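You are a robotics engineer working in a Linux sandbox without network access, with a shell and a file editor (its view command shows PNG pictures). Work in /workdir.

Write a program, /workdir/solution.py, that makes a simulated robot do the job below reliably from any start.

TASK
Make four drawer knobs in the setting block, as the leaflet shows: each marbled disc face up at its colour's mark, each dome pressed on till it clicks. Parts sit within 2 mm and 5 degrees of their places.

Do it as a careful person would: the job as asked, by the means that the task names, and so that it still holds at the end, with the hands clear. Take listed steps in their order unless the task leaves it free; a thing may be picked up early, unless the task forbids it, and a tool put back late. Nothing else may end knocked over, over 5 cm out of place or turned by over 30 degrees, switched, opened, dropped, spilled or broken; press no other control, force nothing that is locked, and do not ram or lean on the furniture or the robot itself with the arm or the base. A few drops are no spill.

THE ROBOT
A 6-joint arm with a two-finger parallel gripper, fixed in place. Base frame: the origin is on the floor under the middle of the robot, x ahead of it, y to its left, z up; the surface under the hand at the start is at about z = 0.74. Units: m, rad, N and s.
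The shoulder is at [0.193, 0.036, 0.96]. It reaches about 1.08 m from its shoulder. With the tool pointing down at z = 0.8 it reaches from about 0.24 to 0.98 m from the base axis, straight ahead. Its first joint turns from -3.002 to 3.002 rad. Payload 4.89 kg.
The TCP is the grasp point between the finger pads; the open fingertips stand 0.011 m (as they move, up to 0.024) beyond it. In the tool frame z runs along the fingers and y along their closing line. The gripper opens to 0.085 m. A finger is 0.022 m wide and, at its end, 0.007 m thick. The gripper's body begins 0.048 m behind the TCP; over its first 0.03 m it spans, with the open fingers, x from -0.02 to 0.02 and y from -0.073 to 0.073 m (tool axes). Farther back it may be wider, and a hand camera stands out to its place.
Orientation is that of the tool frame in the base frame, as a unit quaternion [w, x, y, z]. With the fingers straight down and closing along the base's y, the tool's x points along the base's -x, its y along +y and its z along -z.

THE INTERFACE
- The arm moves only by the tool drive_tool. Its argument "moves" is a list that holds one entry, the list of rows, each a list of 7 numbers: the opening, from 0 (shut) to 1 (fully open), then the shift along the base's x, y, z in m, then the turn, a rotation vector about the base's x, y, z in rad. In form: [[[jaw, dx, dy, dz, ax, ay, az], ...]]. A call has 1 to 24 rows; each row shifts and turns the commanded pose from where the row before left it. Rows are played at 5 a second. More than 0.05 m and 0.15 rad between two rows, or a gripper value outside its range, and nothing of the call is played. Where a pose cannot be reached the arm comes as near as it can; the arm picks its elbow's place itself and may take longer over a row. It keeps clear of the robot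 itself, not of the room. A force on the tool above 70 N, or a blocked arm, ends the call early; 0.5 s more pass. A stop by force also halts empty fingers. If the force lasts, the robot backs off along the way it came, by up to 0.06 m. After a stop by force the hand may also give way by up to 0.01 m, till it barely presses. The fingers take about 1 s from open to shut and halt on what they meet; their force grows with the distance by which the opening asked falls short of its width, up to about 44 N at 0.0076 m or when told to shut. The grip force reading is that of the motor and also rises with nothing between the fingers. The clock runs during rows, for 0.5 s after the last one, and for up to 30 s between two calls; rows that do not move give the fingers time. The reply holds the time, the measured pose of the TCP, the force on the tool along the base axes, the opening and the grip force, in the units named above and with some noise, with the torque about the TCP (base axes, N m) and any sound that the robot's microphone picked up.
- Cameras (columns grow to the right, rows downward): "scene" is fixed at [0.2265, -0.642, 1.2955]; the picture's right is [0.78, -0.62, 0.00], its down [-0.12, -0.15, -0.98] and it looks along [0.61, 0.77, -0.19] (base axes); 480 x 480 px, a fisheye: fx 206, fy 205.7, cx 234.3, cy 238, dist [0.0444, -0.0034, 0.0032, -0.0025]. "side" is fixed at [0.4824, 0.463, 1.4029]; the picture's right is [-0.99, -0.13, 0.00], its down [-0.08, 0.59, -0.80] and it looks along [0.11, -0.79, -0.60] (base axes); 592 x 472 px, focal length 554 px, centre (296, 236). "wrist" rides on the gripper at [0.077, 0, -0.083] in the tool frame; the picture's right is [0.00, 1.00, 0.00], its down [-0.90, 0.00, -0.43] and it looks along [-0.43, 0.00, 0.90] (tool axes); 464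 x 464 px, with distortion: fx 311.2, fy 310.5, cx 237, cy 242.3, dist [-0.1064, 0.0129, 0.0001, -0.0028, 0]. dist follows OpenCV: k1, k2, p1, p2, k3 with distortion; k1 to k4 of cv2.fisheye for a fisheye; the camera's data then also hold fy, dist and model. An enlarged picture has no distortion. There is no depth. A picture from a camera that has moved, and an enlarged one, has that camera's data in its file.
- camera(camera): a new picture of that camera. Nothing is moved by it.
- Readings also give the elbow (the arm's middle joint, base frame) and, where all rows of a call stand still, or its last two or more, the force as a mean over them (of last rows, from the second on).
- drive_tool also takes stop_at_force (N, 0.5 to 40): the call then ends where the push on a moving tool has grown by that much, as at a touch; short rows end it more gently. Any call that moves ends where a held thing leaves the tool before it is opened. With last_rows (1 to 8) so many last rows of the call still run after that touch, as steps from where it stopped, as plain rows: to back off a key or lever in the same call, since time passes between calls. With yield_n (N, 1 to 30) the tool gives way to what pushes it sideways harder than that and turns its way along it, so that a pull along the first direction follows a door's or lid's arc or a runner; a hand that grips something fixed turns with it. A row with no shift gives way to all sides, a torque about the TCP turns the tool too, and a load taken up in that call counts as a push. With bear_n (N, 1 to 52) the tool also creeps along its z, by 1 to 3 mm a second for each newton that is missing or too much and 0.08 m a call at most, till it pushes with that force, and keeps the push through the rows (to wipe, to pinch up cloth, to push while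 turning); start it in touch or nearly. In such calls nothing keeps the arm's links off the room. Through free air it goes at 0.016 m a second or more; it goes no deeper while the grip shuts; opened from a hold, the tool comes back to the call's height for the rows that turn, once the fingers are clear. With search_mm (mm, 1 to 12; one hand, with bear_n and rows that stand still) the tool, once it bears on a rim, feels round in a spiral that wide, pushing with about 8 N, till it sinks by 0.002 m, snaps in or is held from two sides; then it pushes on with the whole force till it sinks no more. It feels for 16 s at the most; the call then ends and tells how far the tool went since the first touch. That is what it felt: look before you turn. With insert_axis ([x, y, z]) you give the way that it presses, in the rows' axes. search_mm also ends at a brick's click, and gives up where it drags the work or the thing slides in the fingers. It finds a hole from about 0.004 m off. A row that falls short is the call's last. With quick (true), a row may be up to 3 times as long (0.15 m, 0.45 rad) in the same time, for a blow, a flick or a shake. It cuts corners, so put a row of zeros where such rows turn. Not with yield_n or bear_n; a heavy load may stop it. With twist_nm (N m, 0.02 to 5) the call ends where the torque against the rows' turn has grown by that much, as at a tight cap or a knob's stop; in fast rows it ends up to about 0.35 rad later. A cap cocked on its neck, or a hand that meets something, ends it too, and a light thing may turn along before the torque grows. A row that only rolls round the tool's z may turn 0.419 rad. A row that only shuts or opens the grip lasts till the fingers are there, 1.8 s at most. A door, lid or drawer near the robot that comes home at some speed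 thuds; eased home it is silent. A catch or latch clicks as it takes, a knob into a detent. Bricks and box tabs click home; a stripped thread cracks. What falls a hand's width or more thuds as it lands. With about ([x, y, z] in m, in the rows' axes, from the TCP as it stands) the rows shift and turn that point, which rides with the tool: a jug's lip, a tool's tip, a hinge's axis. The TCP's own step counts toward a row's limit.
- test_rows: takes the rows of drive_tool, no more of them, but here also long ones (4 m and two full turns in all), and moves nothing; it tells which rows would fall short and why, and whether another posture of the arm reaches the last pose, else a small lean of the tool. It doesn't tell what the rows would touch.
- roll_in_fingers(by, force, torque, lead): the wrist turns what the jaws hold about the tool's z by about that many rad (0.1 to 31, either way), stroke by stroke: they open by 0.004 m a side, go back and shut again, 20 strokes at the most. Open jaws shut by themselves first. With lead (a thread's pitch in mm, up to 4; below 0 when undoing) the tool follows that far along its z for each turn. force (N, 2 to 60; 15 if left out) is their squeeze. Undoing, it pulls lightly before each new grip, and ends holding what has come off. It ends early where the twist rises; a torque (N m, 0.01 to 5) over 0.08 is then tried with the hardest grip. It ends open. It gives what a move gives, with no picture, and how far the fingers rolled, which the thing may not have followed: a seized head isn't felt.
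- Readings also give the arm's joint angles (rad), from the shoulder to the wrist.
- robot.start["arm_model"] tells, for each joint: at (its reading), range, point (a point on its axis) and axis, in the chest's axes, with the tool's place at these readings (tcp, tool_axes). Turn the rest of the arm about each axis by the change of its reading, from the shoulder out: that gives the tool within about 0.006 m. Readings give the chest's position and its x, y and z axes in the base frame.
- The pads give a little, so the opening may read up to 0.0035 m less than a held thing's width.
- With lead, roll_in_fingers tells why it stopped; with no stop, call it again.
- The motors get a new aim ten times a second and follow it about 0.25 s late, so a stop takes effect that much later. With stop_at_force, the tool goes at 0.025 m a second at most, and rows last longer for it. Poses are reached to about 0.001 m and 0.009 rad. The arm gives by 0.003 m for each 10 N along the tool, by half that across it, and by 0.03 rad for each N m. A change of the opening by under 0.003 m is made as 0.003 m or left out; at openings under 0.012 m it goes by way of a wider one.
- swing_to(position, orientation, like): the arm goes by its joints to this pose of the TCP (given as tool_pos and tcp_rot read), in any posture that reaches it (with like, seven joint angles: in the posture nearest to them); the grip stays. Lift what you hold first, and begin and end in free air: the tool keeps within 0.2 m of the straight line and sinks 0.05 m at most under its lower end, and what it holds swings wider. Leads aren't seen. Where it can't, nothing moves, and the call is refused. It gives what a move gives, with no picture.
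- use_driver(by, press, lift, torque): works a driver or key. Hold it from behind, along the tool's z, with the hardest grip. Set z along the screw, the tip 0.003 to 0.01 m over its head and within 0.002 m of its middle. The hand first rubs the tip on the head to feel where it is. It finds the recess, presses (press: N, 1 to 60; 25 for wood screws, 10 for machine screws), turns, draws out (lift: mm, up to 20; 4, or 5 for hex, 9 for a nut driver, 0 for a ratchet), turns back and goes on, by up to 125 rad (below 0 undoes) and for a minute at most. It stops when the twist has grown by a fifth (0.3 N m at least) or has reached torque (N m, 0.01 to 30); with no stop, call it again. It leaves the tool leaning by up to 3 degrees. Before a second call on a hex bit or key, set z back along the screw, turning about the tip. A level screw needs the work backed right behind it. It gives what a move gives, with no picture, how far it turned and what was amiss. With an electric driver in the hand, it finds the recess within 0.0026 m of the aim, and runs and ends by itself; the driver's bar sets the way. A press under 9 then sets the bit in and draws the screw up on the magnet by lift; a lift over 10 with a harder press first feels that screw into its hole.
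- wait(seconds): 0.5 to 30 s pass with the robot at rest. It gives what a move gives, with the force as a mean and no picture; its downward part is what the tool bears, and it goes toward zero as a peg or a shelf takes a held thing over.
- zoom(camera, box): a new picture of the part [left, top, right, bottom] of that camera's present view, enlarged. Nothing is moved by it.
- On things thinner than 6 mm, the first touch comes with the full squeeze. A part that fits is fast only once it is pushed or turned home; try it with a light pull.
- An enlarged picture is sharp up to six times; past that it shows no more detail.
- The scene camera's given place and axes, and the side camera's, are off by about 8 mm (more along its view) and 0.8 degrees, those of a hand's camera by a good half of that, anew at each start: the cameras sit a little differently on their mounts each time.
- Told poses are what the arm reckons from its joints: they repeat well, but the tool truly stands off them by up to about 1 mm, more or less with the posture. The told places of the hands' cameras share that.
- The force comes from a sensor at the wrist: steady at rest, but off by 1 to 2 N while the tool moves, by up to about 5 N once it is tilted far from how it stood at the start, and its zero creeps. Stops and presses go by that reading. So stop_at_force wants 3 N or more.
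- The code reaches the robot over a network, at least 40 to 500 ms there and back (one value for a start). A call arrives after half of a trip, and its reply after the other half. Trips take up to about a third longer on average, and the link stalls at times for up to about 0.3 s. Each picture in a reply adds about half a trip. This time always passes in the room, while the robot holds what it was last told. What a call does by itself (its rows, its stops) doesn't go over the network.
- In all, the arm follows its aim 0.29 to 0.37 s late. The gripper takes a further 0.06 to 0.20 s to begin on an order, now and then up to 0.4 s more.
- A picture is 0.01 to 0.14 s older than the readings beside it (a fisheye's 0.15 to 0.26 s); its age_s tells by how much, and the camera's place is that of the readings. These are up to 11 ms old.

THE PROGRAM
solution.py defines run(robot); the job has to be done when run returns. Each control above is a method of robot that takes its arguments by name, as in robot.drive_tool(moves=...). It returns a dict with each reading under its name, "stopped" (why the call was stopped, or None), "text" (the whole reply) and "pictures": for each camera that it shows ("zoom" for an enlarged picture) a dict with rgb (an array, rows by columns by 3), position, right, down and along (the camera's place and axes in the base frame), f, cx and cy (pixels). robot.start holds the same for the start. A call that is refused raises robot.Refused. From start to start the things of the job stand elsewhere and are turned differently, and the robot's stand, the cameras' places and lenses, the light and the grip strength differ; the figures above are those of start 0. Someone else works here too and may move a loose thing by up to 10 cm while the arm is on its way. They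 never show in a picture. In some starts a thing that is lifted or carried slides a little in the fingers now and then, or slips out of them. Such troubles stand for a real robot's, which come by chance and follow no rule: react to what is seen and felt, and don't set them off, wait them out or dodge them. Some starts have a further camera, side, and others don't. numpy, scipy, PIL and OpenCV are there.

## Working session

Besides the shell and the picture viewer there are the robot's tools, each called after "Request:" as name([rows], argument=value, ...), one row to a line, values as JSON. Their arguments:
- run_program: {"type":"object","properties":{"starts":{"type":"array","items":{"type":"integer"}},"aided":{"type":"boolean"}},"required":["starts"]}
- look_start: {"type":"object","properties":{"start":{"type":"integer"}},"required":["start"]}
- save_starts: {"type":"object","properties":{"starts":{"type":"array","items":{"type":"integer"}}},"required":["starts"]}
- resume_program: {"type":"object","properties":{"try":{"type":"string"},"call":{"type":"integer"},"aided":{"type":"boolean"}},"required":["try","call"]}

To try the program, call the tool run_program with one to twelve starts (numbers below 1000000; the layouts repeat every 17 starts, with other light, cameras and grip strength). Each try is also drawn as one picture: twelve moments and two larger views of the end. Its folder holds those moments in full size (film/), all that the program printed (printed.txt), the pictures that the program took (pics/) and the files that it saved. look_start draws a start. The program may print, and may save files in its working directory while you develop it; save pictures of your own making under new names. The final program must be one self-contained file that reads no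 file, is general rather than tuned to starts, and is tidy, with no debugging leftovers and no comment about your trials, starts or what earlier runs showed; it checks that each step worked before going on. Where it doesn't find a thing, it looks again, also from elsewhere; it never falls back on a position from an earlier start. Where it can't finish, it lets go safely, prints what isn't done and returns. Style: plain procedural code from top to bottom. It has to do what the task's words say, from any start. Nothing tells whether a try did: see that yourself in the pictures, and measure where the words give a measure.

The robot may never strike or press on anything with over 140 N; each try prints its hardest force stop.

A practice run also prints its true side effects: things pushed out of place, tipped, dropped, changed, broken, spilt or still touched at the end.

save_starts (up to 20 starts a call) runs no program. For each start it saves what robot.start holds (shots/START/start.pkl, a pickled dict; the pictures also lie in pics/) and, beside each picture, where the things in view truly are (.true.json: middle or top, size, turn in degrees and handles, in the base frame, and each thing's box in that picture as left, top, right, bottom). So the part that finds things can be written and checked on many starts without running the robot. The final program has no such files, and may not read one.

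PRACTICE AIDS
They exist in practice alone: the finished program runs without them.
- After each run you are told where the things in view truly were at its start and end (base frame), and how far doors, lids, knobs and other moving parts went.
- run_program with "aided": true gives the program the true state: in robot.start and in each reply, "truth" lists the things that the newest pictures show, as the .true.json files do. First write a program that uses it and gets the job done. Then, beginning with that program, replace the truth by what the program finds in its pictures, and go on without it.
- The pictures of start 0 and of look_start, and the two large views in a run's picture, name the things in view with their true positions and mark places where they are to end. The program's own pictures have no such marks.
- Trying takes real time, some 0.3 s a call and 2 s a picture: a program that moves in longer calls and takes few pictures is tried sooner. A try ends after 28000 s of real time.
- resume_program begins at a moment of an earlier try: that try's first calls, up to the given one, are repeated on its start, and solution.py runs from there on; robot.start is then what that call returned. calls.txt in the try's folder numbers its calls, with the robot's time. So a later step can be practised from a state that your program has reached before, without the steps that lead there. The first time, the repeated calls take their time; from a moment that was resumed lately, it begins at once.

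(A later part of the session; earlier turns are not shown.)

View /workdir/my/all_side.png

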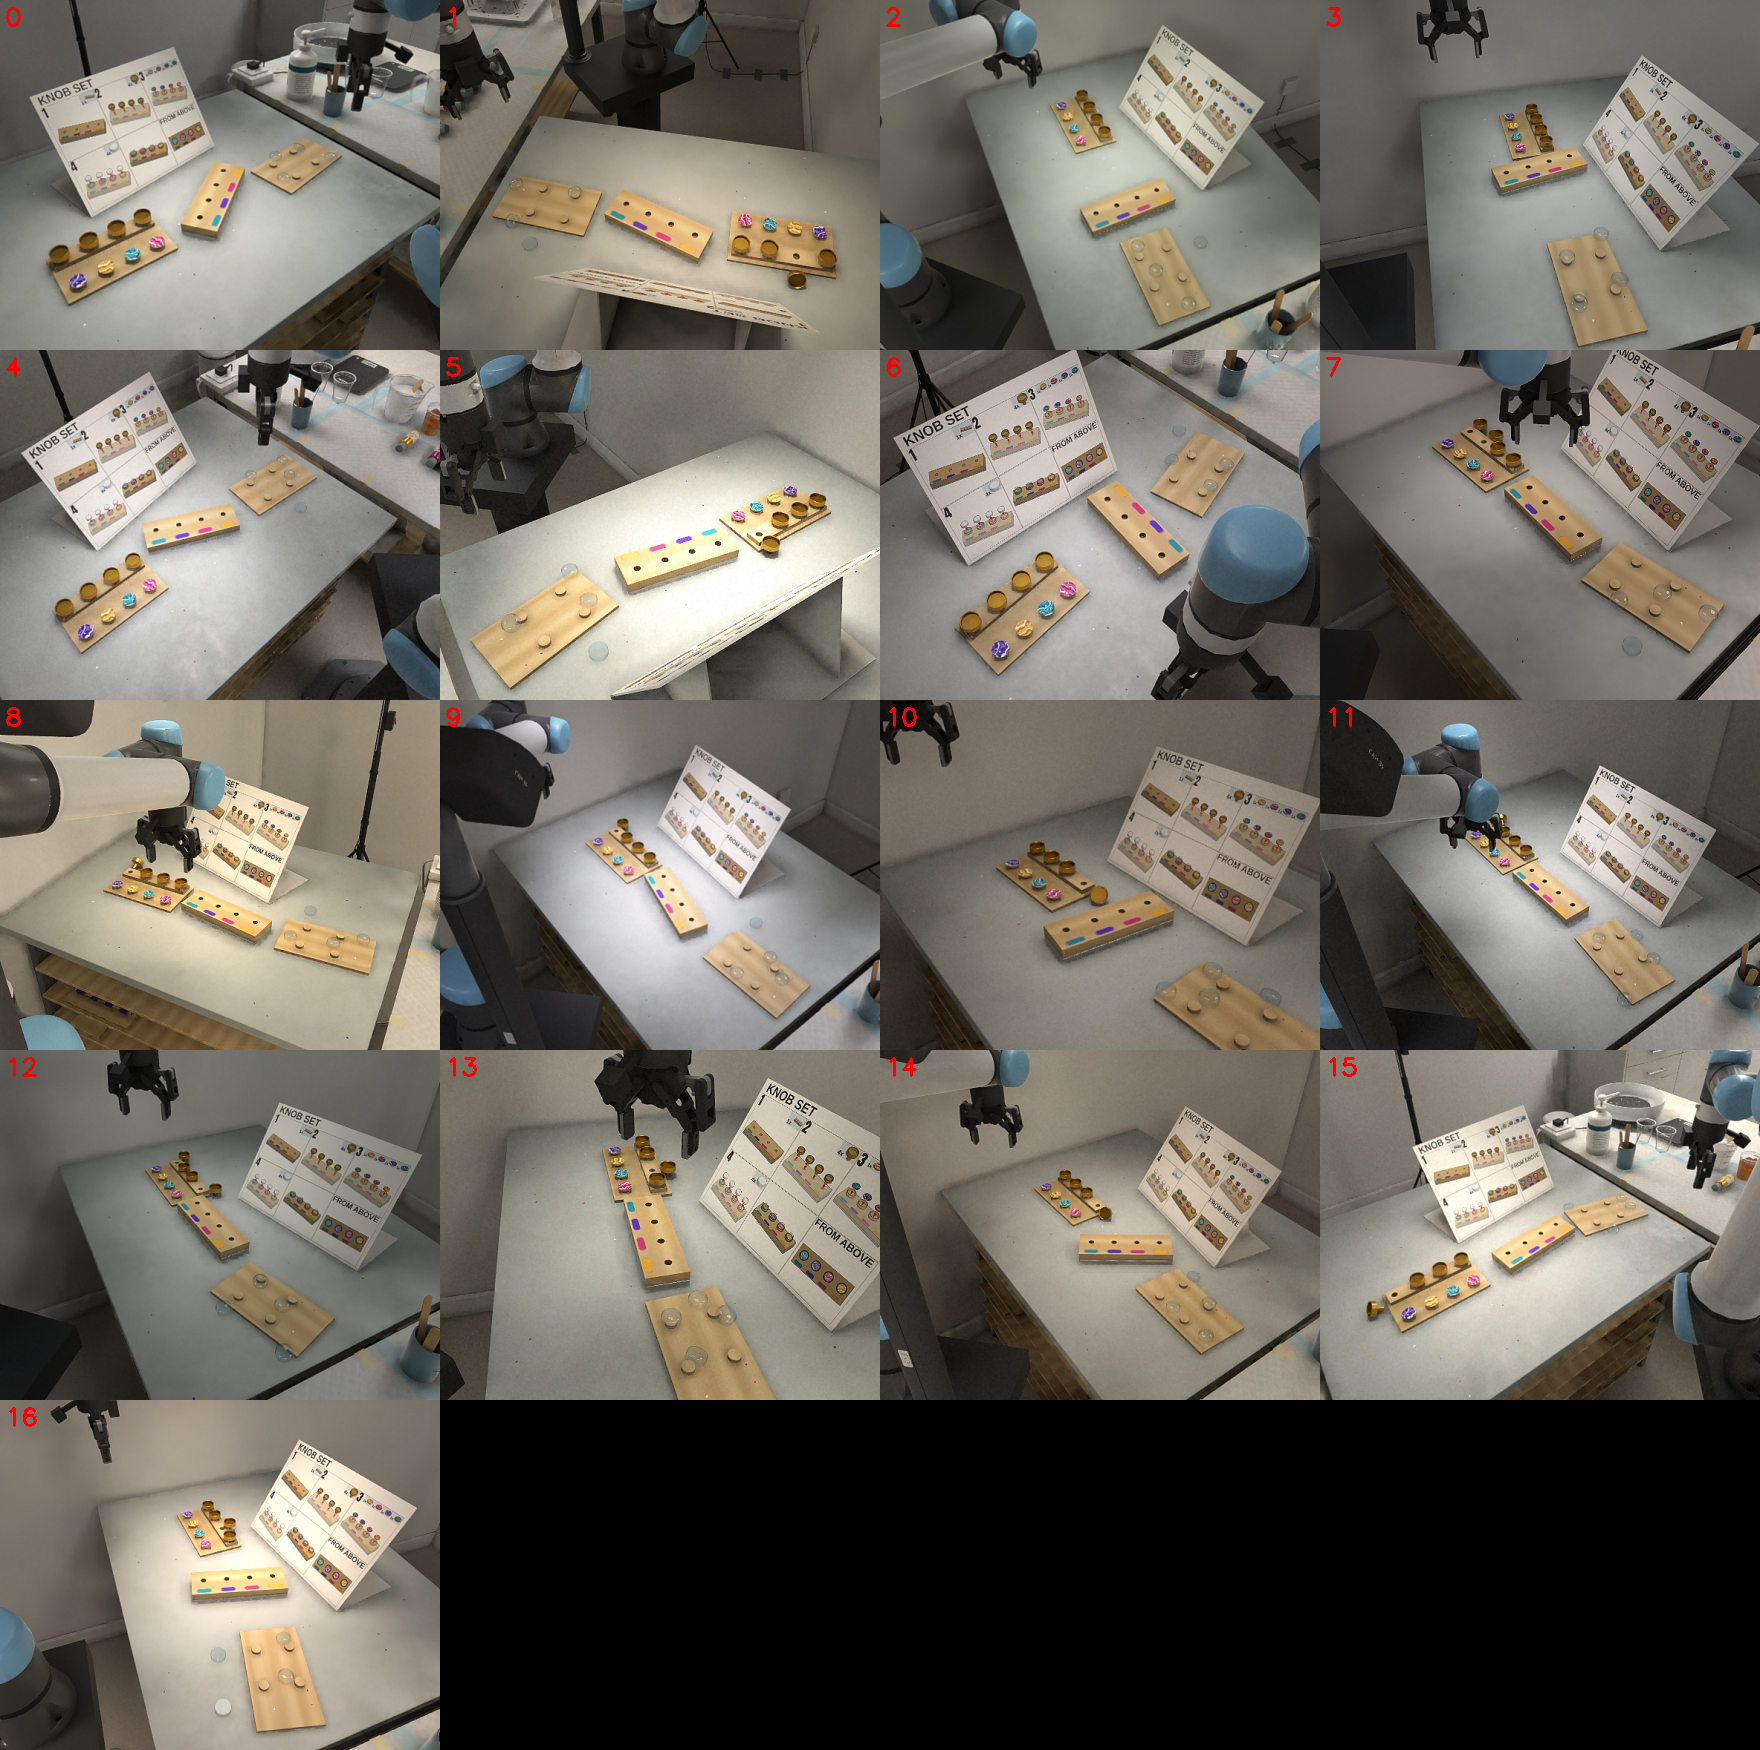

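```bash
cd /workdir; cat > /tmp/a.py <<'E'
import pickle,json,glob,numpy as np
for s in range(17):
    d=pickle.load(open(f'shots/{s}/start.pkl','rb'))
    print('=====',s,d['tool_pos'],list(d['pictures']))
    th={}
    for f in glob.glob(f'shots/{s}/pics/*.true.json'):
        for t in json.load(open(f))['things']:
            th[(t['name'],tuple(t.get('centre',t.get('top',[]))))]=t
    for k in sorted(th):
        t=th[k]
        if 'size' not in t: print('   ??',t); continue
        if 'stick' in t['name']: continue
        if 'blank' in t['name'] and 'board' not in t['name'] and t['tilt']==0 and t['centre'][2]==0.766: continue
        if 'disc' in t['name'] and t['tilt']==0 and t['centre'][2]==0.76 and 'purple' not in t['name']: continue
        if s<6 : continue
        print('   ',t['name'],t['centre'],t['yaw'],t['tilt'])
E
python3 /tmp/a.py
```

```text
===== 0 [0.3077, -0.4073, 0.9927] ['scene', 'wrist', 'side']
===== 1 [0.3418, -0.5428, 1.0668] ['scene', 'wrist', 'side']
===== 2 [0.5599, -0.022, 1.0719] ['scene', 'wrist', 'side']
===== 3 [0.4585, -0.3864, 1.0753] ['scene', 'wrist', 'side']
===== 4 [0.4521, -0.3134, 1.0928] ['scene', 'wrist', 'side']
===== 5 [0.2552, -0.4677, 1.0056] ['scene', 'wrist', 'side']
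===== 6 [0.3353, 0.3831, 1.0299] ['scene', 'wrist', 'side']
    clear dome [0.617, -0.083, 0.762] 165.0 19
    clear dome [0.633, -0.165, 0.763] 160.0 23
    clear dome [0.739, -0.082, 0.756] 53.0 33
    clear dome [0.795, -0.177, 0.748] -35.0 180
    knob setting block [0.655, 0.131, 0.756] -7.0 0
    purple marbled disc [0.636, 0.514, 0.76] -38.0 0
===== 7 [0.4278, -0.4844, 1.02] ['scene', 'wrist', 'side']
    blanks board [0.72, -0.302, 0.75] -135.0 0
    brass knob blank [0.792, -0.337, 0.757] -5.0 0
    brass knob blank [0.842, -0.286, 0.757] 125.0 1
    clear dome [0.198, -0.658, 0.748] -25.0 180
    clear dome [0.273, -0.802, 0.757] 116.0 0
    clear dome [0.291, -0.639, 0.757] 27.0 0
    clear dome [0.313, -0.723, 0.757] -40.0 0
    dome board [0.322, -0.704, 0.749] -127.0 0
    knob leaflet [0.66, -0.708, 0.873] -145.0 0
    knob setting block [0.506, -0.497, 0.756] -140.0 0
    purple marbled disc [0.754, -0.214, 0.76] -85.0 0
===== 8 [0.5508, 0.1016, 1.0284] ['scene', 'wrist', 'side']
    blanks board [0.781, 0.342, 0.75] -90.0 0
    brass knob blank [0.874, 0.454, 0.754] -162.0 59
    clear dome [0.76, -0.124, 0.757] -26.0 0
    clear dome [0.783, -0.232, 0.757] 87.0 0
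    clear dome [0.834, -0.297, 0.757] 7.0 0
    clear dome [0.898, -0.132, 0.748] 74.0 180
    knob setting block [0.757, 0.067, 0.756] -99.0 0
    purple marbled disc [0.743, 0.429, 0.76] -40.0 0
===== 9 [0.6273, 0.0658, 1.0206] ['scene', 'wrist', 'side']
    blanks board [0.72, -0.161, 0.75] -135.0 0
    brass knob blank [0.851, -0.137, 0.757] -33.0 0
    clear dome [0.295, -0.64, 0.757] 153.0 0
    clear dome [0.299, -0.53, 0.757] -86.0 0
    clear dome [0.358, -0.615, 0.757] 62.0 0
    clear dome [0.475, -0.58, 0.748] -167.0 180
    knob setting block [0.521, -0.348, 0.756] -149.0 0
    purple marbled disc [0.755, -0.073, 0.76] -85.0 0
===== 10 [0.6263, 0.0795, 1.0758] ['scene', 'wrist', 'side']
    blanks board [0.789, -0.089, 0.75] -133.0 0
    brass knob blank [0.722, -0.22, 0.754] 73.0 59
    clear dome [0.438, -0.44, 0.757] -122.0 0
    clear dome [0.445, -0.37, 0.757] -9.0 0
    clear dome [0.458, -0.541, 0.754] 31.0 25
    clear dome [0.505, -0.45, 0.757] 8.0 0
    knob setting block [0.616, -0.258, 0.756] -53.0 0
    purple marbled disc [0.821, 0.0, 0.76] -83.0 0
===== 11 [0.5138, -0.1374, 0.9938] ['scene', 'wrist', 'side']
    blanks board [0.826, -0.126, 0.75] -135.0 0
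    brass knob blank [0.96, -0.105, 0.754] 4.0 59
    clear dome [0.291, -0.536, 0.754] -27.0 23
    clear dome [0.422, -0.606, 0.757] 170.0 0
    clear dome [0.47, -0.466, 0.757] 97.0 0
    clear dome [0.499, -0.566, 0.754] -131.0 24
    knob setting block [0.626, -0.314, 0.756] -133.0 0
    purple marbled disc [0.861, -0.037, 0.76] -85.0 0
===== 12 [0.5158, -0.2209, 1.0873] ['scene', 'wrist', 'side']
    blanks board [0.791, -0.161, 0.75] -135.0 0
    brass knob blank [0.76, -0.3, 0.757] -57.0 0
    brass knob blank [0.931, -0.129, 0.757] -78.0 0
    clear dome [0.258, -0.6, 0.753] -60.0 19
    clear dome [0.329, -0.457, 0.753] -103.0 17
    clear dome [0.372, -0.575, 0.757] 100.0 0
    clear dome [0.419, -0.516, 0.764] 17.0 28
    knob setting block [0.592, -0.341, 0.756] -132.0 0
    purple marbled disc [0.825, -0.073, 0.76] -85.0 0
===== 13 [0.4339, -0.3895, 1.078] ['scene', 'wrist', 'side']
    brass knob blank [0.814, -0.176, 0.757] -174.0 0
    clear dome [0.378, -0.497, 0.763] 86.0 23
    clear dome [0.418, -0.426, 0.766] -132.0 0
    clear dome [0.475, -0.5, 0.762] 162.0 20
    clear dome [0.484, -0.441, 0.757] -131.0 0
    dome board [0.407, -0.496, 0.749] -132.0 0
    knob leaflet [0.738, -0.523, 0.873] -120.0 0
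    knob setting block [0.582, -0.285, 0.756] -135.0 0
    purple marbled disc [0.818, -0.008, 0.76] -85.0 0
===== 14 [0.5596, -0.0309, 1.0566] ['scene', 'wrist', 'side']
    blanks board [0.791, -0.161, 0.75] -135.0 0
    brass knob blank [0.726, -0.286, 0.754] 8.0 59
    clear dome [0.303, -0.583, 0.757] 33.0 0
    clear dome [0.377, -0.506, 0.757] -142.0 0
    clear dome [0.397, -0.589, 0.766] -136.0 0
    clear dome [0.498, -0.552, 0.753] 139.0 20
    knob setting block [0.57, -0.364, 0.756] -80.0 0
    purple marbled disc [0.825, -0.073, 0.76] -85.0 0
===== 15 [0.1651, -0.4199, 0.9898] ['scene', 'wrist', 'side']
    brass knob blank [0.913, -0.079, 0.754] -160.0 59
    clear dome [0.281, -0.588, 0.757] 42.0 0
    clear dome [0.309, -0.629, 0.757] -53.0 0
    clear dome [0.337, -0.465, 0.753] -130.0 17
    clear dome [0.483, -0.561, 0.754] 83.0 25
    dome board [0.36, -0.552, 0.749] -146.0 0
    gold bottle cap [-0.013, -0.71, 0.778] -43.0 90
   ?? {'name': 'gold bottle lid', 'centre': [-0.006, -0.703, 0.778], 'handles': [[-0.005, -0.702, 0.792]], 'moves': 'turns', 'axis': [-0.73, 0.68, 0.0], 'pivot': [-0.007, -0.705, 0.764], 'now': 0.0, 'shut_open': [0.0, 150.0], 'box': [265, 468, 272, 476]}
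    knob setting block [0.566, -0.363, 0.756] -130.0 0
    purple marbled disc [0.825, -0.073, 0.76] -85.0 0
===== 16 [0.3092, 0.5123, 1.0399] ['scene', 'wrist', 'side']
    blanks board [0.57, 0.485, 0.75] -89.0 0
    clear dome [0.394, -0.101, 0.748] 88.0 180
    clear dome [0.429, 0.019, 0.748] -150.0 180
    clear dome [0.542, -0.087, 0.757] 94.0 0
    clear dome [0.583, 0.0, 0.763] 3.0 21
    knob setting block [0.559, 0.204, 0.756] -16.0 0
    purple marbled disc [0.531, 0.571, 0.76] -39.0 0
```

```bash
cd /workdir; mkdir -p dev; cat > dev/base.py <<'E'
import math
import numpy as np
import cv2
from scipy.spatial.transform import Rotation as Rot

S = {}

def quat_R(q):
    return Rot.from_quat([q[1], q[2], q[3], q[0]]).as_matrix()

def R_quat(R):
    q = Rot.from_matrix(R).as_quat()
    return [float(q[3]), float(q[0]), float(q[1]), float(q[2])]

DOWN = np.array([[-1., 0, 0], [0, 1, 0], [0, 0, -1]])

def rz(a):
    return Rot.from_rotvec([0, 0, a]).as_matrix()

def tool_R(yaw, pitch=0.0):
    # pitch>0: fingers point forward (away from the camera side)
    return rz(yaw) @ Rot.from_rotvec([0, -pitch, 0]).as_matrix() @ DOWN

def init(robot):
    S['robot'] = robot
    r = robot.start
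    S['p'] = np.array(r['tool_pos']); S['R'] = quat_R(r['tcp_rot']); S['jaw'] = min(1, r['finger_gap'] / 0.085)
    S['last'] = r

def drive(rows, **kw):
    r = S['robot'].drive_tool(moves=[[[float(v) for v in row] for row in rows]], **kw)
    S['last'] = r
    return r

def move(p, R=None, gap=None, step=0.045, turn=0.14, hold=0, **kw):
    R = S['R'] if R is None else R
    if gap is not None: S['jaw'] = min(1, max(0, gap / 0.085))
    d = np.array(p) - S['p']; w = Rot.from_matrix(R @ S['R'].T).as_rotvec()
    n = max(1, math.ceil(np.linalg.norm(d) / step), math.ceil(np.linalg.norm(w) / turn))
    rows = [[S['jaw'], *(d / n), *(w / n)]] * n + [[S['jaw'], 0, 0, 0, 0, 0, 0]] * hold
    for i in range(0, len(rows), 24):
        r = drive(rows[i:i + 24], **kw)
        if r['stopped']:
            S['p'] = np.array(r['tool_pos']); S['R'] = quat_R(r['tcp_rot'])
            return r
    S['p'] = np.array(p, float); S['R'] = R
    return r
E
cat > dev/e1.py <<'E'
def run(robot):
    import os, sys, time
    print(os.getcwd(), sys.version, cv2.__version__, np.__version__)
    init(robot)
    print(robot.start['truth'])
    z = robot.zoom(camera='side', box=[30, 50, 300, 300])
    print({k: v for k, v in z.items() if k not in ('pictures', 'truth')}, {k: (v if k != 'rgb' else v.shape) for k, v in z['pictures']['zoom'].items()})
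    z = robot.zoom(camera='side', box=[120, 70, 270, 180])
    z = robot.zoom(camera='side', box=[90, 160, 290, 280])
    r = move([0.74, -0.09, 0.95], tool_R(-0.78))
    print(r['text'], r.keys(), r['pictures'].keys())
    r = move([0.76, -0.11, 0.83], tool_R(-0.78))
    r = robot.camera(camera='wrist')
    print(r['text'], r.keys(), {k: (v if k != 'rgb' else v.shape) for k, v in r['pictures']['wrist'].items()})
    z = robot.zoom(camera='wrist', box=[132, 132, 332, 332])
    print({k: (v if k != 'rgb' else v.shape) for k, v in z['pictures']['zoom'].items()})
    z = robot.zoom(camera='wrist', box=[0, 0, 464, 464])
    print({k: (v if k != 'rgb' else v.shape) for k, v in z['pictures']['zoom'].items()})
    r = move([0.70, -0.05, 0.85], tool_R(-0.78, 0.7))
    r = move([0.70, -0.05, 0.78], tool_R(-0.78, 0.7))
    r = robot.camera(camera='wrist')
    z = robot.zoom(camera='wrist', box=[132, 132, 332, 332])
    r = move([0.70, -0.05, 0.9], tool_R(-0.78, 0.0))
    r = move([0.40, -0.49, 0.9], tool_R(-0.78, 0.0))
    r = move([0.40, -0.49, 0.83], tool_R(-0.78, 0.0))
    r = robot.camera(camera='wrist')
    z = robot.zoom(camera='wrist', box=[0, 0, 464, 464])
    z = robot.zoom(camera='wrist', box=[100, 200, 300, 400])
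    print({k: (v if k != 'rgb' else v.shape) for k, v in z['pictures']['zoom'].items()})
E
cat dev/base.py dev/e1.py > solution.py
```

```text
(no output)
```

Request:
run_program(starts=[0], aided=true)

```text
start 0: the program ran to its end; ended at 21 s after 18 calls; force stops 0; side effects: none; picture: runs/002_start0/film.png
truly, at the start (base frame, m): knob setting block middle [0.604, -0.298, 0.756], turned -99.0 degrees; brass knob blank middle [0.887, -0.057, 0.766], turned -135.0 degrees; teal marbled disc middle [0.746, -0.089, 0.76], turned -135.0 degrees; brass knob blank middle [0.842, -0.101, 0.766], turned -135.0 degrees; purple marbled disc middle [0.829, -0.008, 0.76], turned -85.0 degrees; brass knob blank middle [0.798, -0.145, 0.766], turned -135.0 degrees; pink marbled disc middle [0.705, -0.13, 0.76], turned -35.0 degrees; brass knob blank middle [0.753, -0.189, 0.766], turned -135.0 degrees; gold marbled disc middle [0.787, -0.049, 0.76], turned 15.0 degrees; clear dome middle [0.442, -0.401, 0.757], turned 78.0 degrees; clear dome middle [0.315, -0.518, 0.757], turned 114.0 degrees; clear dome middle [0.467, -0.501, 0.757], turned -88.0 degrees; clear dome middle [0.401, -0.547, 0.763], turned 24.0 degrees; dome board middle [0.404, -0.488, 0.749], turned -126.0 degrees; clean stir stick middle [0.314, -0.753, 0.839], turned 126.0 degrees; stick pot middle [0.294, -0.767, 0.804], turned -45.0 degrees
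truly, at the end (base frame, m): knob setting block middle [0.604, -0.298, 0.756], turned -99.0 degrees; brass knob blank middle [0.887, -0.057, 0.766], turned -135.0 degrees; teal marbled disc middle [0.746, -0.089, 0.76], turned -135.0 degrees; brass knob blank middle [0.842, -0.101, 0.766], turned -135.0 degrees; purple marbled disc middle [0.829, -0.008, 0.76], turned -85.0 degrees; brass knob blank middle [0.798, -0.145, 0.766], turned -135.0 degrees; pink marbled disc middle [0.705, -0.13, 0.76], turned -35.0 degrees; brass knob blank middle [0.753, -0.189, 0.766], turned -135.0 degrees; gold marbled disc middle [0.787, -0.049, 0.76], turned 15.0 degrees; clear dome middle [0.442, -0.401, 0.757], turned 78.0 degrees; clear dome middle [0.315, -0.518, 0.757], turned 114.0 degrees; clear dome middle [0.467, -0.501, 0.757], turned -88.0 degrees; clear dome middle [0.401, -0.547, 0.763], turned 24.0 degrees; dome board middle [0.404, -0.488, 0.749], turned -126.0 degrees; clean stir stick middle [0.314, -0.753, 0.839], turned 126.0 degrees; stick pot middle [0.294, -0.767, 0.804], turned -45.0 degrees
'yaw': 126.0, 'tilt': 13, 'foot_top_z': [0.766, 0.913]}, {'name': 'stick pot', 'centre': [0.294, -0.767, 0.804], 'size': [0.064, 0.064, 0.085], 'yaw': -45.0, 'tilt': 0, 'foot_top_z': [0.762, 0.847]}]
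{'stopped': None, 'text': '1.89 times; it has an f, cx and cy of its own', '1.89 times; it has an f, cx and cy of its own': ''} {'position': array([0.4824, 0.463 , 1.4029]), 'right': array([-0.9909, -0.1343,  0.    ]), 'down': array([-0.0804,  0.5931, -0.8011]), 'along': array([ 0.1076, -0.7938, -0.5985]), 'f': 1047.0, 'cx': 543.3, 'cy': 351.2, 'age_s': 0.131, 'rgb': (472, 592, 3)}
time: 4.8
tool_pos: [0.7399, -0.0901, 0.9497]
tcp_rot: [0.0, 0.38, 0.925, -0.002]
contact_force: [-0.4, 0.0, -0.6]
moment: [-0.01, -0.07, 0.0]
finger_gap: 0.0851
gripper_force: 0.1
joint angles: [-0.328, 0.508, 0.0, 1.428, 1.934, 1.574, 0.454]
elbow: [0.2581, -0.06, 1.331]
joints allow a turn about the tool's z of: [2.618, -3.491]
chest position: [-0.0, 0.0, 0.96]
chest axes: [[1.0, 0.0001, 0.0], [-0.0001, 1.0, 0.0], [0.0, 0.0, 1.0]] dict_keys(['stopped', 'text', 'time', 'tool_pos', 'tcp_rot', 'contact_force', 'moment', 'finger_gap', 'gripper_force', 'joint angles', 'elbow', "joints allow a turn about the tool's z of", 'chest position', 'chest axes', 'truth', 'pictures']) dict_keys([])
taken dict_keys(['stopped', 'text', 'taken', 'truth', 'pictures']) {'position': array([ 0.705 , -0.0565,  0.9121]), 'right': array([ 0.7036,  0.7106, -0.0012]), 'down': array([ 0.6406, -0.6336,  0.4337]), 'along': array([ 0.3075, -0.306 , -0.901 ]), 'f': 311.2, 'cx': 237.0, 'cy': 242.3, 'fy': 310.5, 'dist': array([-1.064e-01,  1.290e-02,  1.000e-04, -2.800e-03,  0.000e+00]), 'model': 'radial', 'age_s': 0.124, 'rgb': (464, 464, 3)}
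{'position': array([ 0.7049, -0.0564,  0.9122]), 'right': array([ 0.7035,  0.7107, -0.0011]), 'down': array([ 0.6405, -0.6336,  0.434 ]), 'along': array([ 0.3078, -0.3061, -0.9009]), 'f': 703.1, 'cx': 242.8, 'cy': 256.4, 'age_s': 0.142, 'rgb': (464, 464, 3)}
{'position': array([ 0.7049, -0.0564,  0.9122]), 'right': array([ 0.7035,  0.7107, -0.0011]), 'down': array([ 0.6405, -0.6336,  0.434 ]), 'along': array([ 0.3078, -0.3061, -0.9009]), 'f': 269.3, 'cx': 234.4, 'cy': 243.9, 'age_s': 0.126, 'rgb': (464, 464, 3)}
{'position': array([ 0.345 , -0.4368,  0.9129]), 'right': array([ 7.059e-01,  7.083e-01, -5.000e-04]), 'down': array([ 0.6385, -0.6359,  0.4333]), 'along': array([ 0.3065, -0.3062, -0.9013]), 'f': 690.5, 'cx': 318.2, 'cy': 96.0, 'age_s': 0.113, 'rgb': (464, 464, 3)}
```

```bash
cd /workdir; ls runs runs/002_start0 runs/002_start0/pics; head -c 300 runs/002_start0/printed.txt; cat runs/002_start0/calls.txt | cut -c1-150; cat > dev/mont.py <<'E'
import sys,cv2,numpy as np,os
out=sys.argv[1]; n=int(sys.argv[2]); sz=int(sys.argv[3]); fs=sys.argv[4:]
ims=[]
for f in fs:
    im=cv2.imread(f); h,w=im.shape[:2]; s=sz/max(h,w)
    im=cv2.resize(im,(round(w*s),round(h*s)),interpolation=cv2.INTER_AREA if s<1 else cv2.INTER_CUBIC)
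    c=np.zeros((sz,sz,3),np.uint8); c[:im.shape[0],:im.shape[1]]=im
    cv2.putText(c,os.path.basename(f)[:-4][:26],(3,14),0,0.45,(0,0,255),1); ims.append(c)
while len(ims)%n: ims.append(ims[0]*0)
cv2.imwrite(out,np.vstack([np.hstack(ims[i:i+n]) for i in range(0,len(ims),n)]))
E
python3 dev/mont.py my/m.png 3 600 $(ls runs/002_start0/pics/*.png | grep -v 000_ | head -3)
```

```text
runs:
002_start0

runs/002_start0:
calls.txt
film
film.png
pics
printed.txt
solution.py

runs/002_start0/pics:
000_scene.json
000_scene.png
000_side.json
000_side.png
000_wrist.json
000_wrist.png
001_zoom.json
001_zoom.png
002_zoom.json
002_zoom.png
003_zoom.json
003_zoom.png
007_wrist.json
007_wrist.png
008_zoom.json
008_zoom.png
009_zoom.json
009_zoom.png
013_wrist.json
013_wrist.png
014_zoom.json
014_zoom.png
019_wrist.json
019_wrist.png
020_zoom.json
020_zoom.png
021_zoom.json
021_zoom.png
/workdir/runs/002_start0 3.13.15 (main, Aug  5 2026, 12:25:43) [GCC 15.3.0] 4.12.0 2.3.5
[{'name': 'knob setting block', 'centre': [0.604, -0.298, 0.756], 'size': [0.25, 0.084, 0.032], 'yaw': -99.0, 'tilt': 0, 'foot_top_z': [0.74, 0.772]}, {'name': 'brass knob blank', 'centre': [0.887, -0.057, 0.7661 0.2 s zoom
2 0.7 s zoom
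3 1.2 s zoom
4 4.8 s drive_tool
5 6.5 s drive_tool
6 6.8 s camera
7 7.3 s zoom
8 7.9 s zoom
9 10.2 s drive_tool
10 11.6 s drive_tool
11 11.9 s camera
12 12.4 s zoom
13 14.7 s drive_tool
14 18.1 s drive_tool
15 19.5 s drive_tool
16 19.9 s camera
17 20.4 s zoom
18 20.9 s zoom
```

View /workdir/my/m.png

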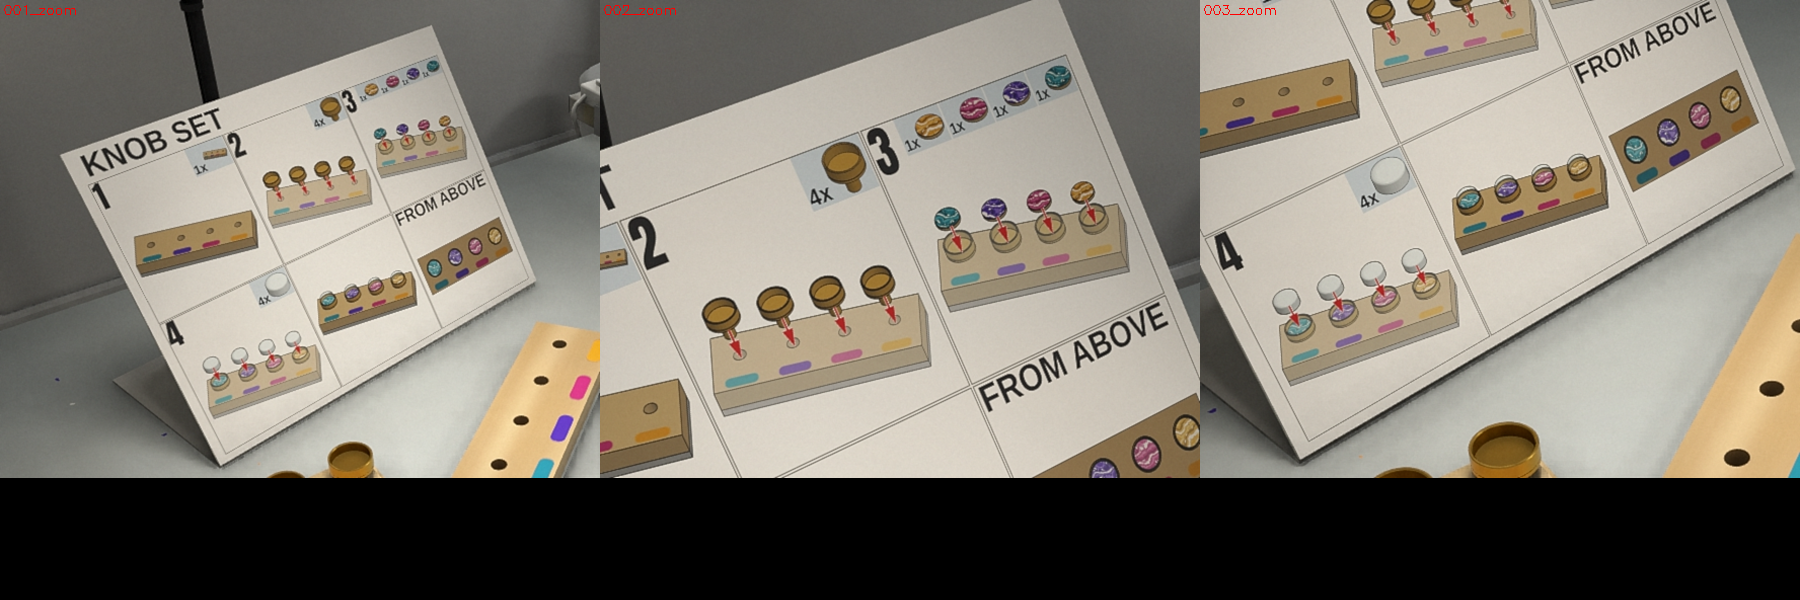

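```bash
cd /workdir; P=runs/002_start0/pics; python3 dev/mont.py my/m.png 3 600 $P/007_wrist.png $P/008_zoom.png $P/013_wrist.png $P/014_zoom.png $P/020_zoom.png $P/021_zoom.png
```

```text
(no output)
```

View /workdir/my/m.png

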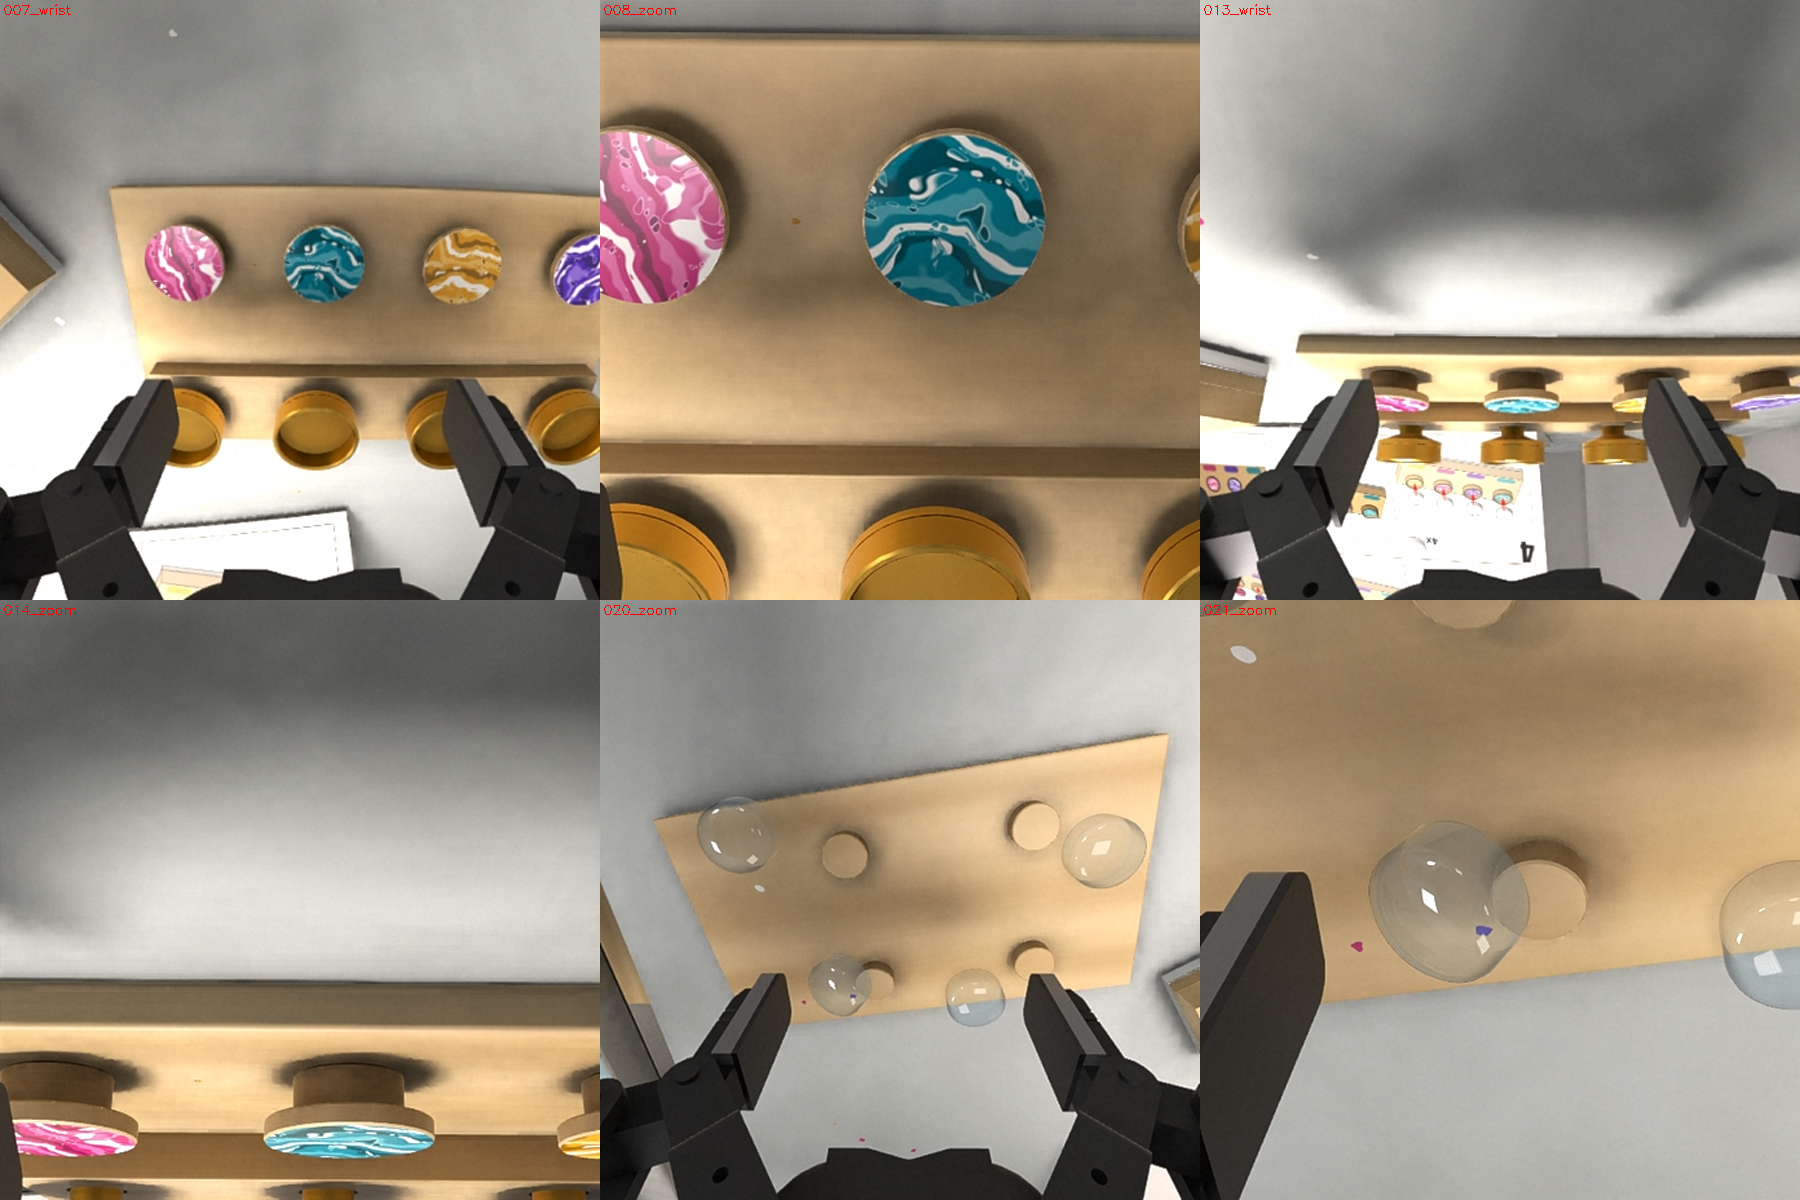

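View /workdir/runs/002_start0/film.png

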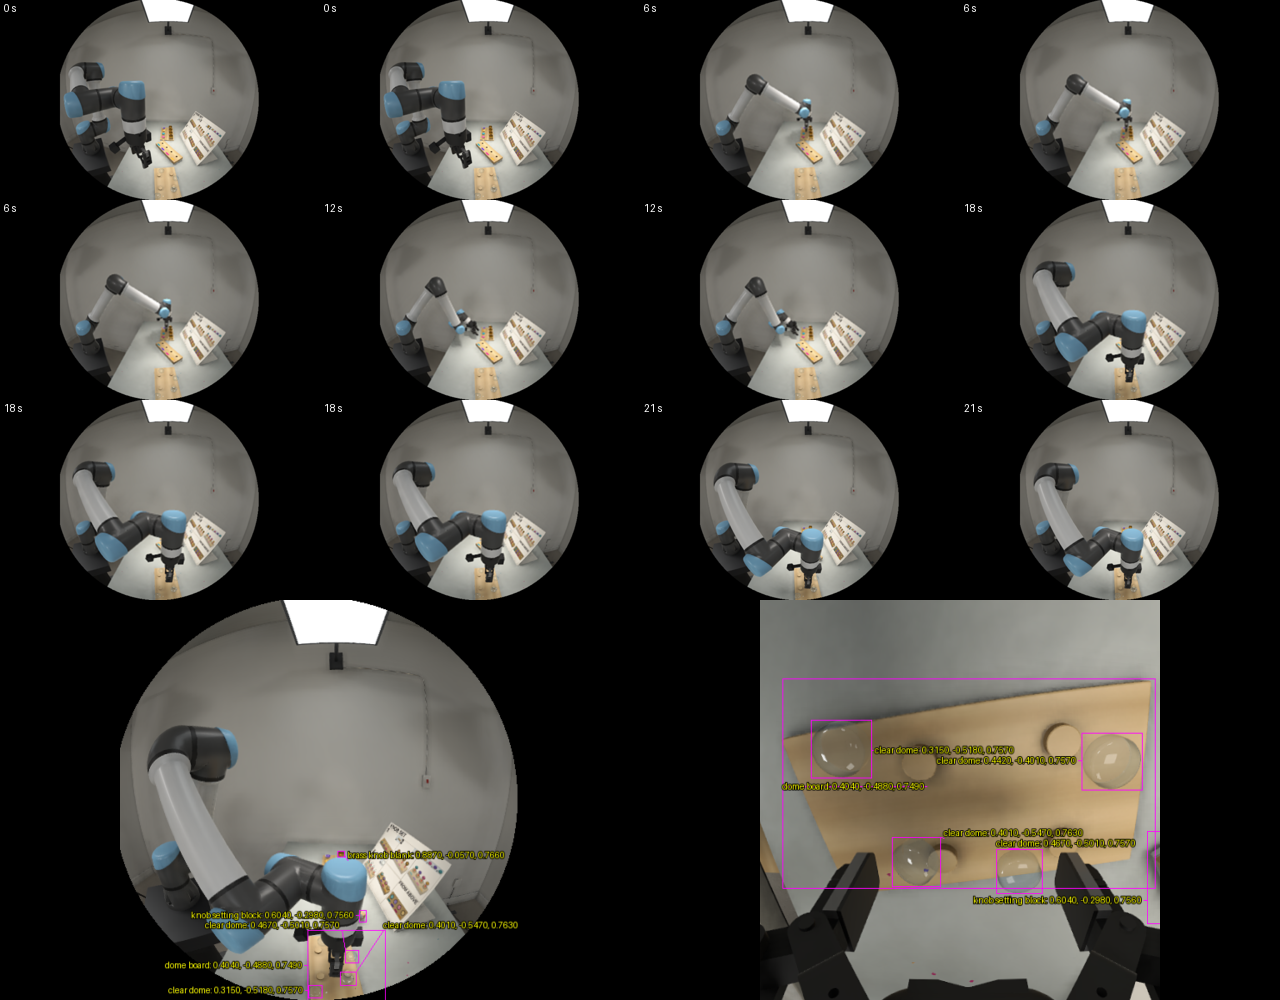

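```bash
cd /workdir; python3 - <<'E'
import pickle,json,glob,numpy as np
names={}
for s in range(17):
    d=pickle.load(open(f'shots/{s}/start.pkl','rb'))
    print(s,d['pictures']['scene']['position'],d['pictures']['scene']['along'],d['pictures']['wrist']['f'])
    for f in glob.glob(f'shots/{s}/pics/*.true.json'):
        for t in json.load(open(f))['things']:
            names.setdefault(t['name'],(s,t))
for k,v in names.items(): print(k,v[0],v[1].get('centre'),v[1].get('size'),v[1].get('foot_top_z'))
E
python3 -m pip list 2>/dev/null | head -40
```

```text
0 [ 0.2265 -0.642   1.2955] [ 0.6124  0.7671 -0.1912] 311.2
1 [ 0.0601 -0.6479  1.2952] [ 0.9655  0.2006 -0.1662] 311.2
2 [ 0.3991 -0.4951  1.4483] [-0.093   0.467  -0.8793] 311.2
3 [ 0.2252 -0.506   1.4502] [ 0.5    -0.5711 -0.6511] 311.2
4 [0.2267 0.6471 1.45  ] [ 0.635  -0.2795 -0.7202] 311.2
5 [ 0.4025 -0.5034  1.2879] [ 0.2449 -0.3204 -0.9151] 311.2
6 [0.4071 0.4944 1.2922] [ 0.6832 -0.5337 -0.4984] 311.2
7 [ 0.0524 -0.6519  1.2874] [ 0.2265 -0.1742 -0.9583] 311.2
8 [0.0561 0.4919 1.2952] [ 0.5897 -0.7755 -0.2256] 311.2
9 [ 0.4007 -0.4934  1.4494] [ 0.0698  0.6318 -0.772 ] 311.2
10 [0.0536 0.4902 1.4563] [ 0.3425 -0.9332 -0.1089] 311.2
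11 [ 0.2291 -0.6467  1.2934] [ 0.8628  0.3182 -0.3928] 311.2
12 [ 0.0497 -0.4986  1.4471] [-0.0303  0.1295 -0.9911] 311.2
13 [ 0.3971 -0.6446  1.2885] [-0.2837  0.5137 -0.8097] 311.2
14 [ 0.2279 -0.4939  1.2937] [ 0.7535  0.5794 -0.3107] 311.2
15 [ 0.2271 -0.6513  1.4499] [ 0.6787 -0.1241 -0.7238] 311.2
16 [0.4069 0.6447 1.2917] [ 0.6596 -0.51   -0.5521] 311.2
knob setting block 0 [0.604, -0.298, 0.756] [0.25, 0.084, 0.032] [0.74, 0.772]
brass knob blank 0 [0.887, -0.057, 0.766] [0.039, 0.039, 0.034] [0.749, 0.782]
teal marbled disc 0 [0.746, -0.089, 0.76] [0.033, 0.033, 0.004] [0.758, 0.762]
purple marbled disc 0 [0.829, -0.008, 0.76] [0.033, 0.033, 0.004] [0.758, 0.762]
pink marbled disc 0 [0.705, -0.13, 0.76] [0.033, 0.033, 0.004] [0.758, 0.762]
gold marbled disc 0 [0.787, -0.049, 0.76] [0.033, 0.033, 0.004] [0.758, 0.762]
clear dome 0 [0.442, -0.401, 0.757] [0.034, 0.034, 0.017] [0.749, 0.766]
dome board 0 [0.404, -0.488, 0.749] [0.24, 0.136, 0.018] [0.74, 0.758]
clean stir stick 0 [0.314, -0.753, 0.839] [0.018, 0.002, 0.15] [0.766, 0.913]
stick pot 0 [0.294, -0.767, 0.804] [0.064, 0.064, 0.085] [0.762, 0.847]
blanks board 2 [0.791, -0.091, 0.75] [0.24, 0.136, 0.021] [0.74, 0.761]
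knob leaflet 7 [0.66, -0.708, 0.873] [0.42, 0.193, 0.265] [0.74, 1.005]
gold bottle lid 15 [-0.006, -0.703, 0.778] None None
gold bottle cap 15 [-0.013, -0.71, 0.778] [0.026, 0.026, 0.015] [0.765, 0.791]
```

```bash
cd /workdir; cat >> dev/base.py <<'E'

def wrist_pixel(pt):
    w = S['robot'].start['pictures']['wrist']; r0 = S['robot'].start
    R0 = quat_R(r0['tcp_rot']); C = R0.T @ np.array([w['right'], w['down'], w['along']]).T; c = R0.T @ (w['position'] - r0['tool_pos'])
    r = S['last']; R = quat_R(r['tcp_rot'])
    q = (R @ C).T @ (np.array(pt) - (np.array(r['tool_pos']) + R @ c))
    K = np.array([[w['f'], 0, w['cx']], [0, w.get('fy', w['f']), w['cy']], [0, 0, 1]])
    uv = cv2.projectPoints(q[None], np.zeros(3), np.zeros(3), K, np.array(w.get('dist', np.zeros(5))))[0].ravel()
    return uv, w['f'] / q[2]

def zoom_at(pt, half, tag=None):
    uv, k = wrist_pixel(pt); h = min(232, max(38, half * k))
    uv = np.clip(uv, h, 464 - h)
    r = S['robot'].zoom(camera='wrist', box=[int(uv[0] - h), int(uv[1] - h), int(uv[0] + h), int(uv[1] + h)])
    keep(r, 'zoom', tag)
    return r

def keep(r, cam, tag):
    import pickle
    S['n'] = S.get('n', 0) + 1
    pickle.dump(dict(pic=r['pictures'][cam], truth=r.get('truth'), last={k: v for k, v in S['last'].items() if k not in ('pictures',)}, tag=tag), open('k%03d_%s.pkl' % (S['n'], tag), 'wb'))

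def things(name, r=None):
    return [t for t in (r or S['robot'].start)['truth'] if name in t['name']]
E
cat > dev/e2.py <<'E'
def run(robot):
    init(robot)
    # calibration views of the block
    b = np.array(things('setting block')[0]['centre']) + [0, 0, 0.016]
    az = math.atan2(b[1], b[0] - 0.06)
    move([*(b[:2] * 0.8), 1.0], tool_R(az))
    for dy, pitch, h, back in [(0, 0, 0.12, 0.03), (0.9, 0, 0.10, 0.0), (-0.9, 0, 0.10, 0), (-0.9, 0.4, 0.10, 0.04), (0, 0.5, 0.10, 0.06), (0.9, 0.4, 0.1, 0.04), (1.5, 0, 0.1, -0.02), (0, -0.2, 0.1, -0.02), (-1.5, 0, 0.1, -0.02), (0, 0, 0.07, -0.02), (0, 0, 0.2, 0.03)]:
        y = az + dy
        move(b + [-back * math.cos(y), -back * math.sin(y), h], tool_R(y, pitch), hold=2)
        zoom_at(b, 0.125, 'cal')
    # standing blank from the side
    t = np.array([0.74, -0.248, 0.757])
    y = 0.9
    move(t + [-0.08, -0.0, 0.15], tool_R(y))
    move(t + [-0.0 * math.cos(y), -0.0 * math.sin(y), 0.05], tool_R(y, 0.6), hold=2)
    zoom_at(t, 0.03, 'blank')
    move(t + [-0.03 * math.cos(y), -0.03 * math.sin(y), 0.035], tool_R(y, 0.6), hold=2)
    zoom_at(t, 0.03, 'blank')
    move(t + [0.06 * math.cos(y), 0.06 * math.sin(y), 0.06], tool_R(y, 0.0), hold=2)
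    zoom_at(t, 0.03, 'blank')
    move(t + [0.0 * math.cos(y), 0.0 * math.sin(y), 0.06], tool_R(y, 0.0), hold=2)
    zoom_at(t, 0.03, 'blank')
    move(t + [-0.08, -0.0, 0.15], tool_R(y))
    t = np.array([0.447, -0.565, 0.748]); y = -1.7
    u = np.array([math.cos(y), math.sin(y), 0])
    move(t + [0, 0.05, 0.15], tool_R(y))
    for back, h, pitch in [(-0.06, 0.05, 0), (0, 0.05, 0), (0.02, 0.03, 0.3), (0.04, 0.025, 0.65)]:
        move(t - back * u + [0, 0, h], tool_R(y, pitch), hold=2)
        zoom_at(t, 0.03, 'dome')
    for c in ('side',):
        p = robot.start['pictures'][c]; d = np.array(S['last']['tool_pos']) + [0, 0.05, 0.04] - p['position']
        uu = p['cx'] + p['f'] * (d @ p['right']) / (d @ p['along']); vv = p['cy'] + p['f'] * (d @ p['down']) / (d @ p['along'])
        robot.zoom(camera='side', box=[int(max(0, uu - 110)), int(max(0, vv - 100)), int(min(592, uu + 110)), int(min(472, vv + 100))])
    move(t + [0, 0.05, 0.15], tool_R(y))
    for g in (0.085, 0.05, 0.034, 0.0):
        move(S['p'], gap=g, hold=6)
        zoom_at(S['p'], 0.07 if g > 0.06 else 0.04, 'fing')
E
cat dev/base.py dev/e2.py > solution.py
```

```text
(no output)
```

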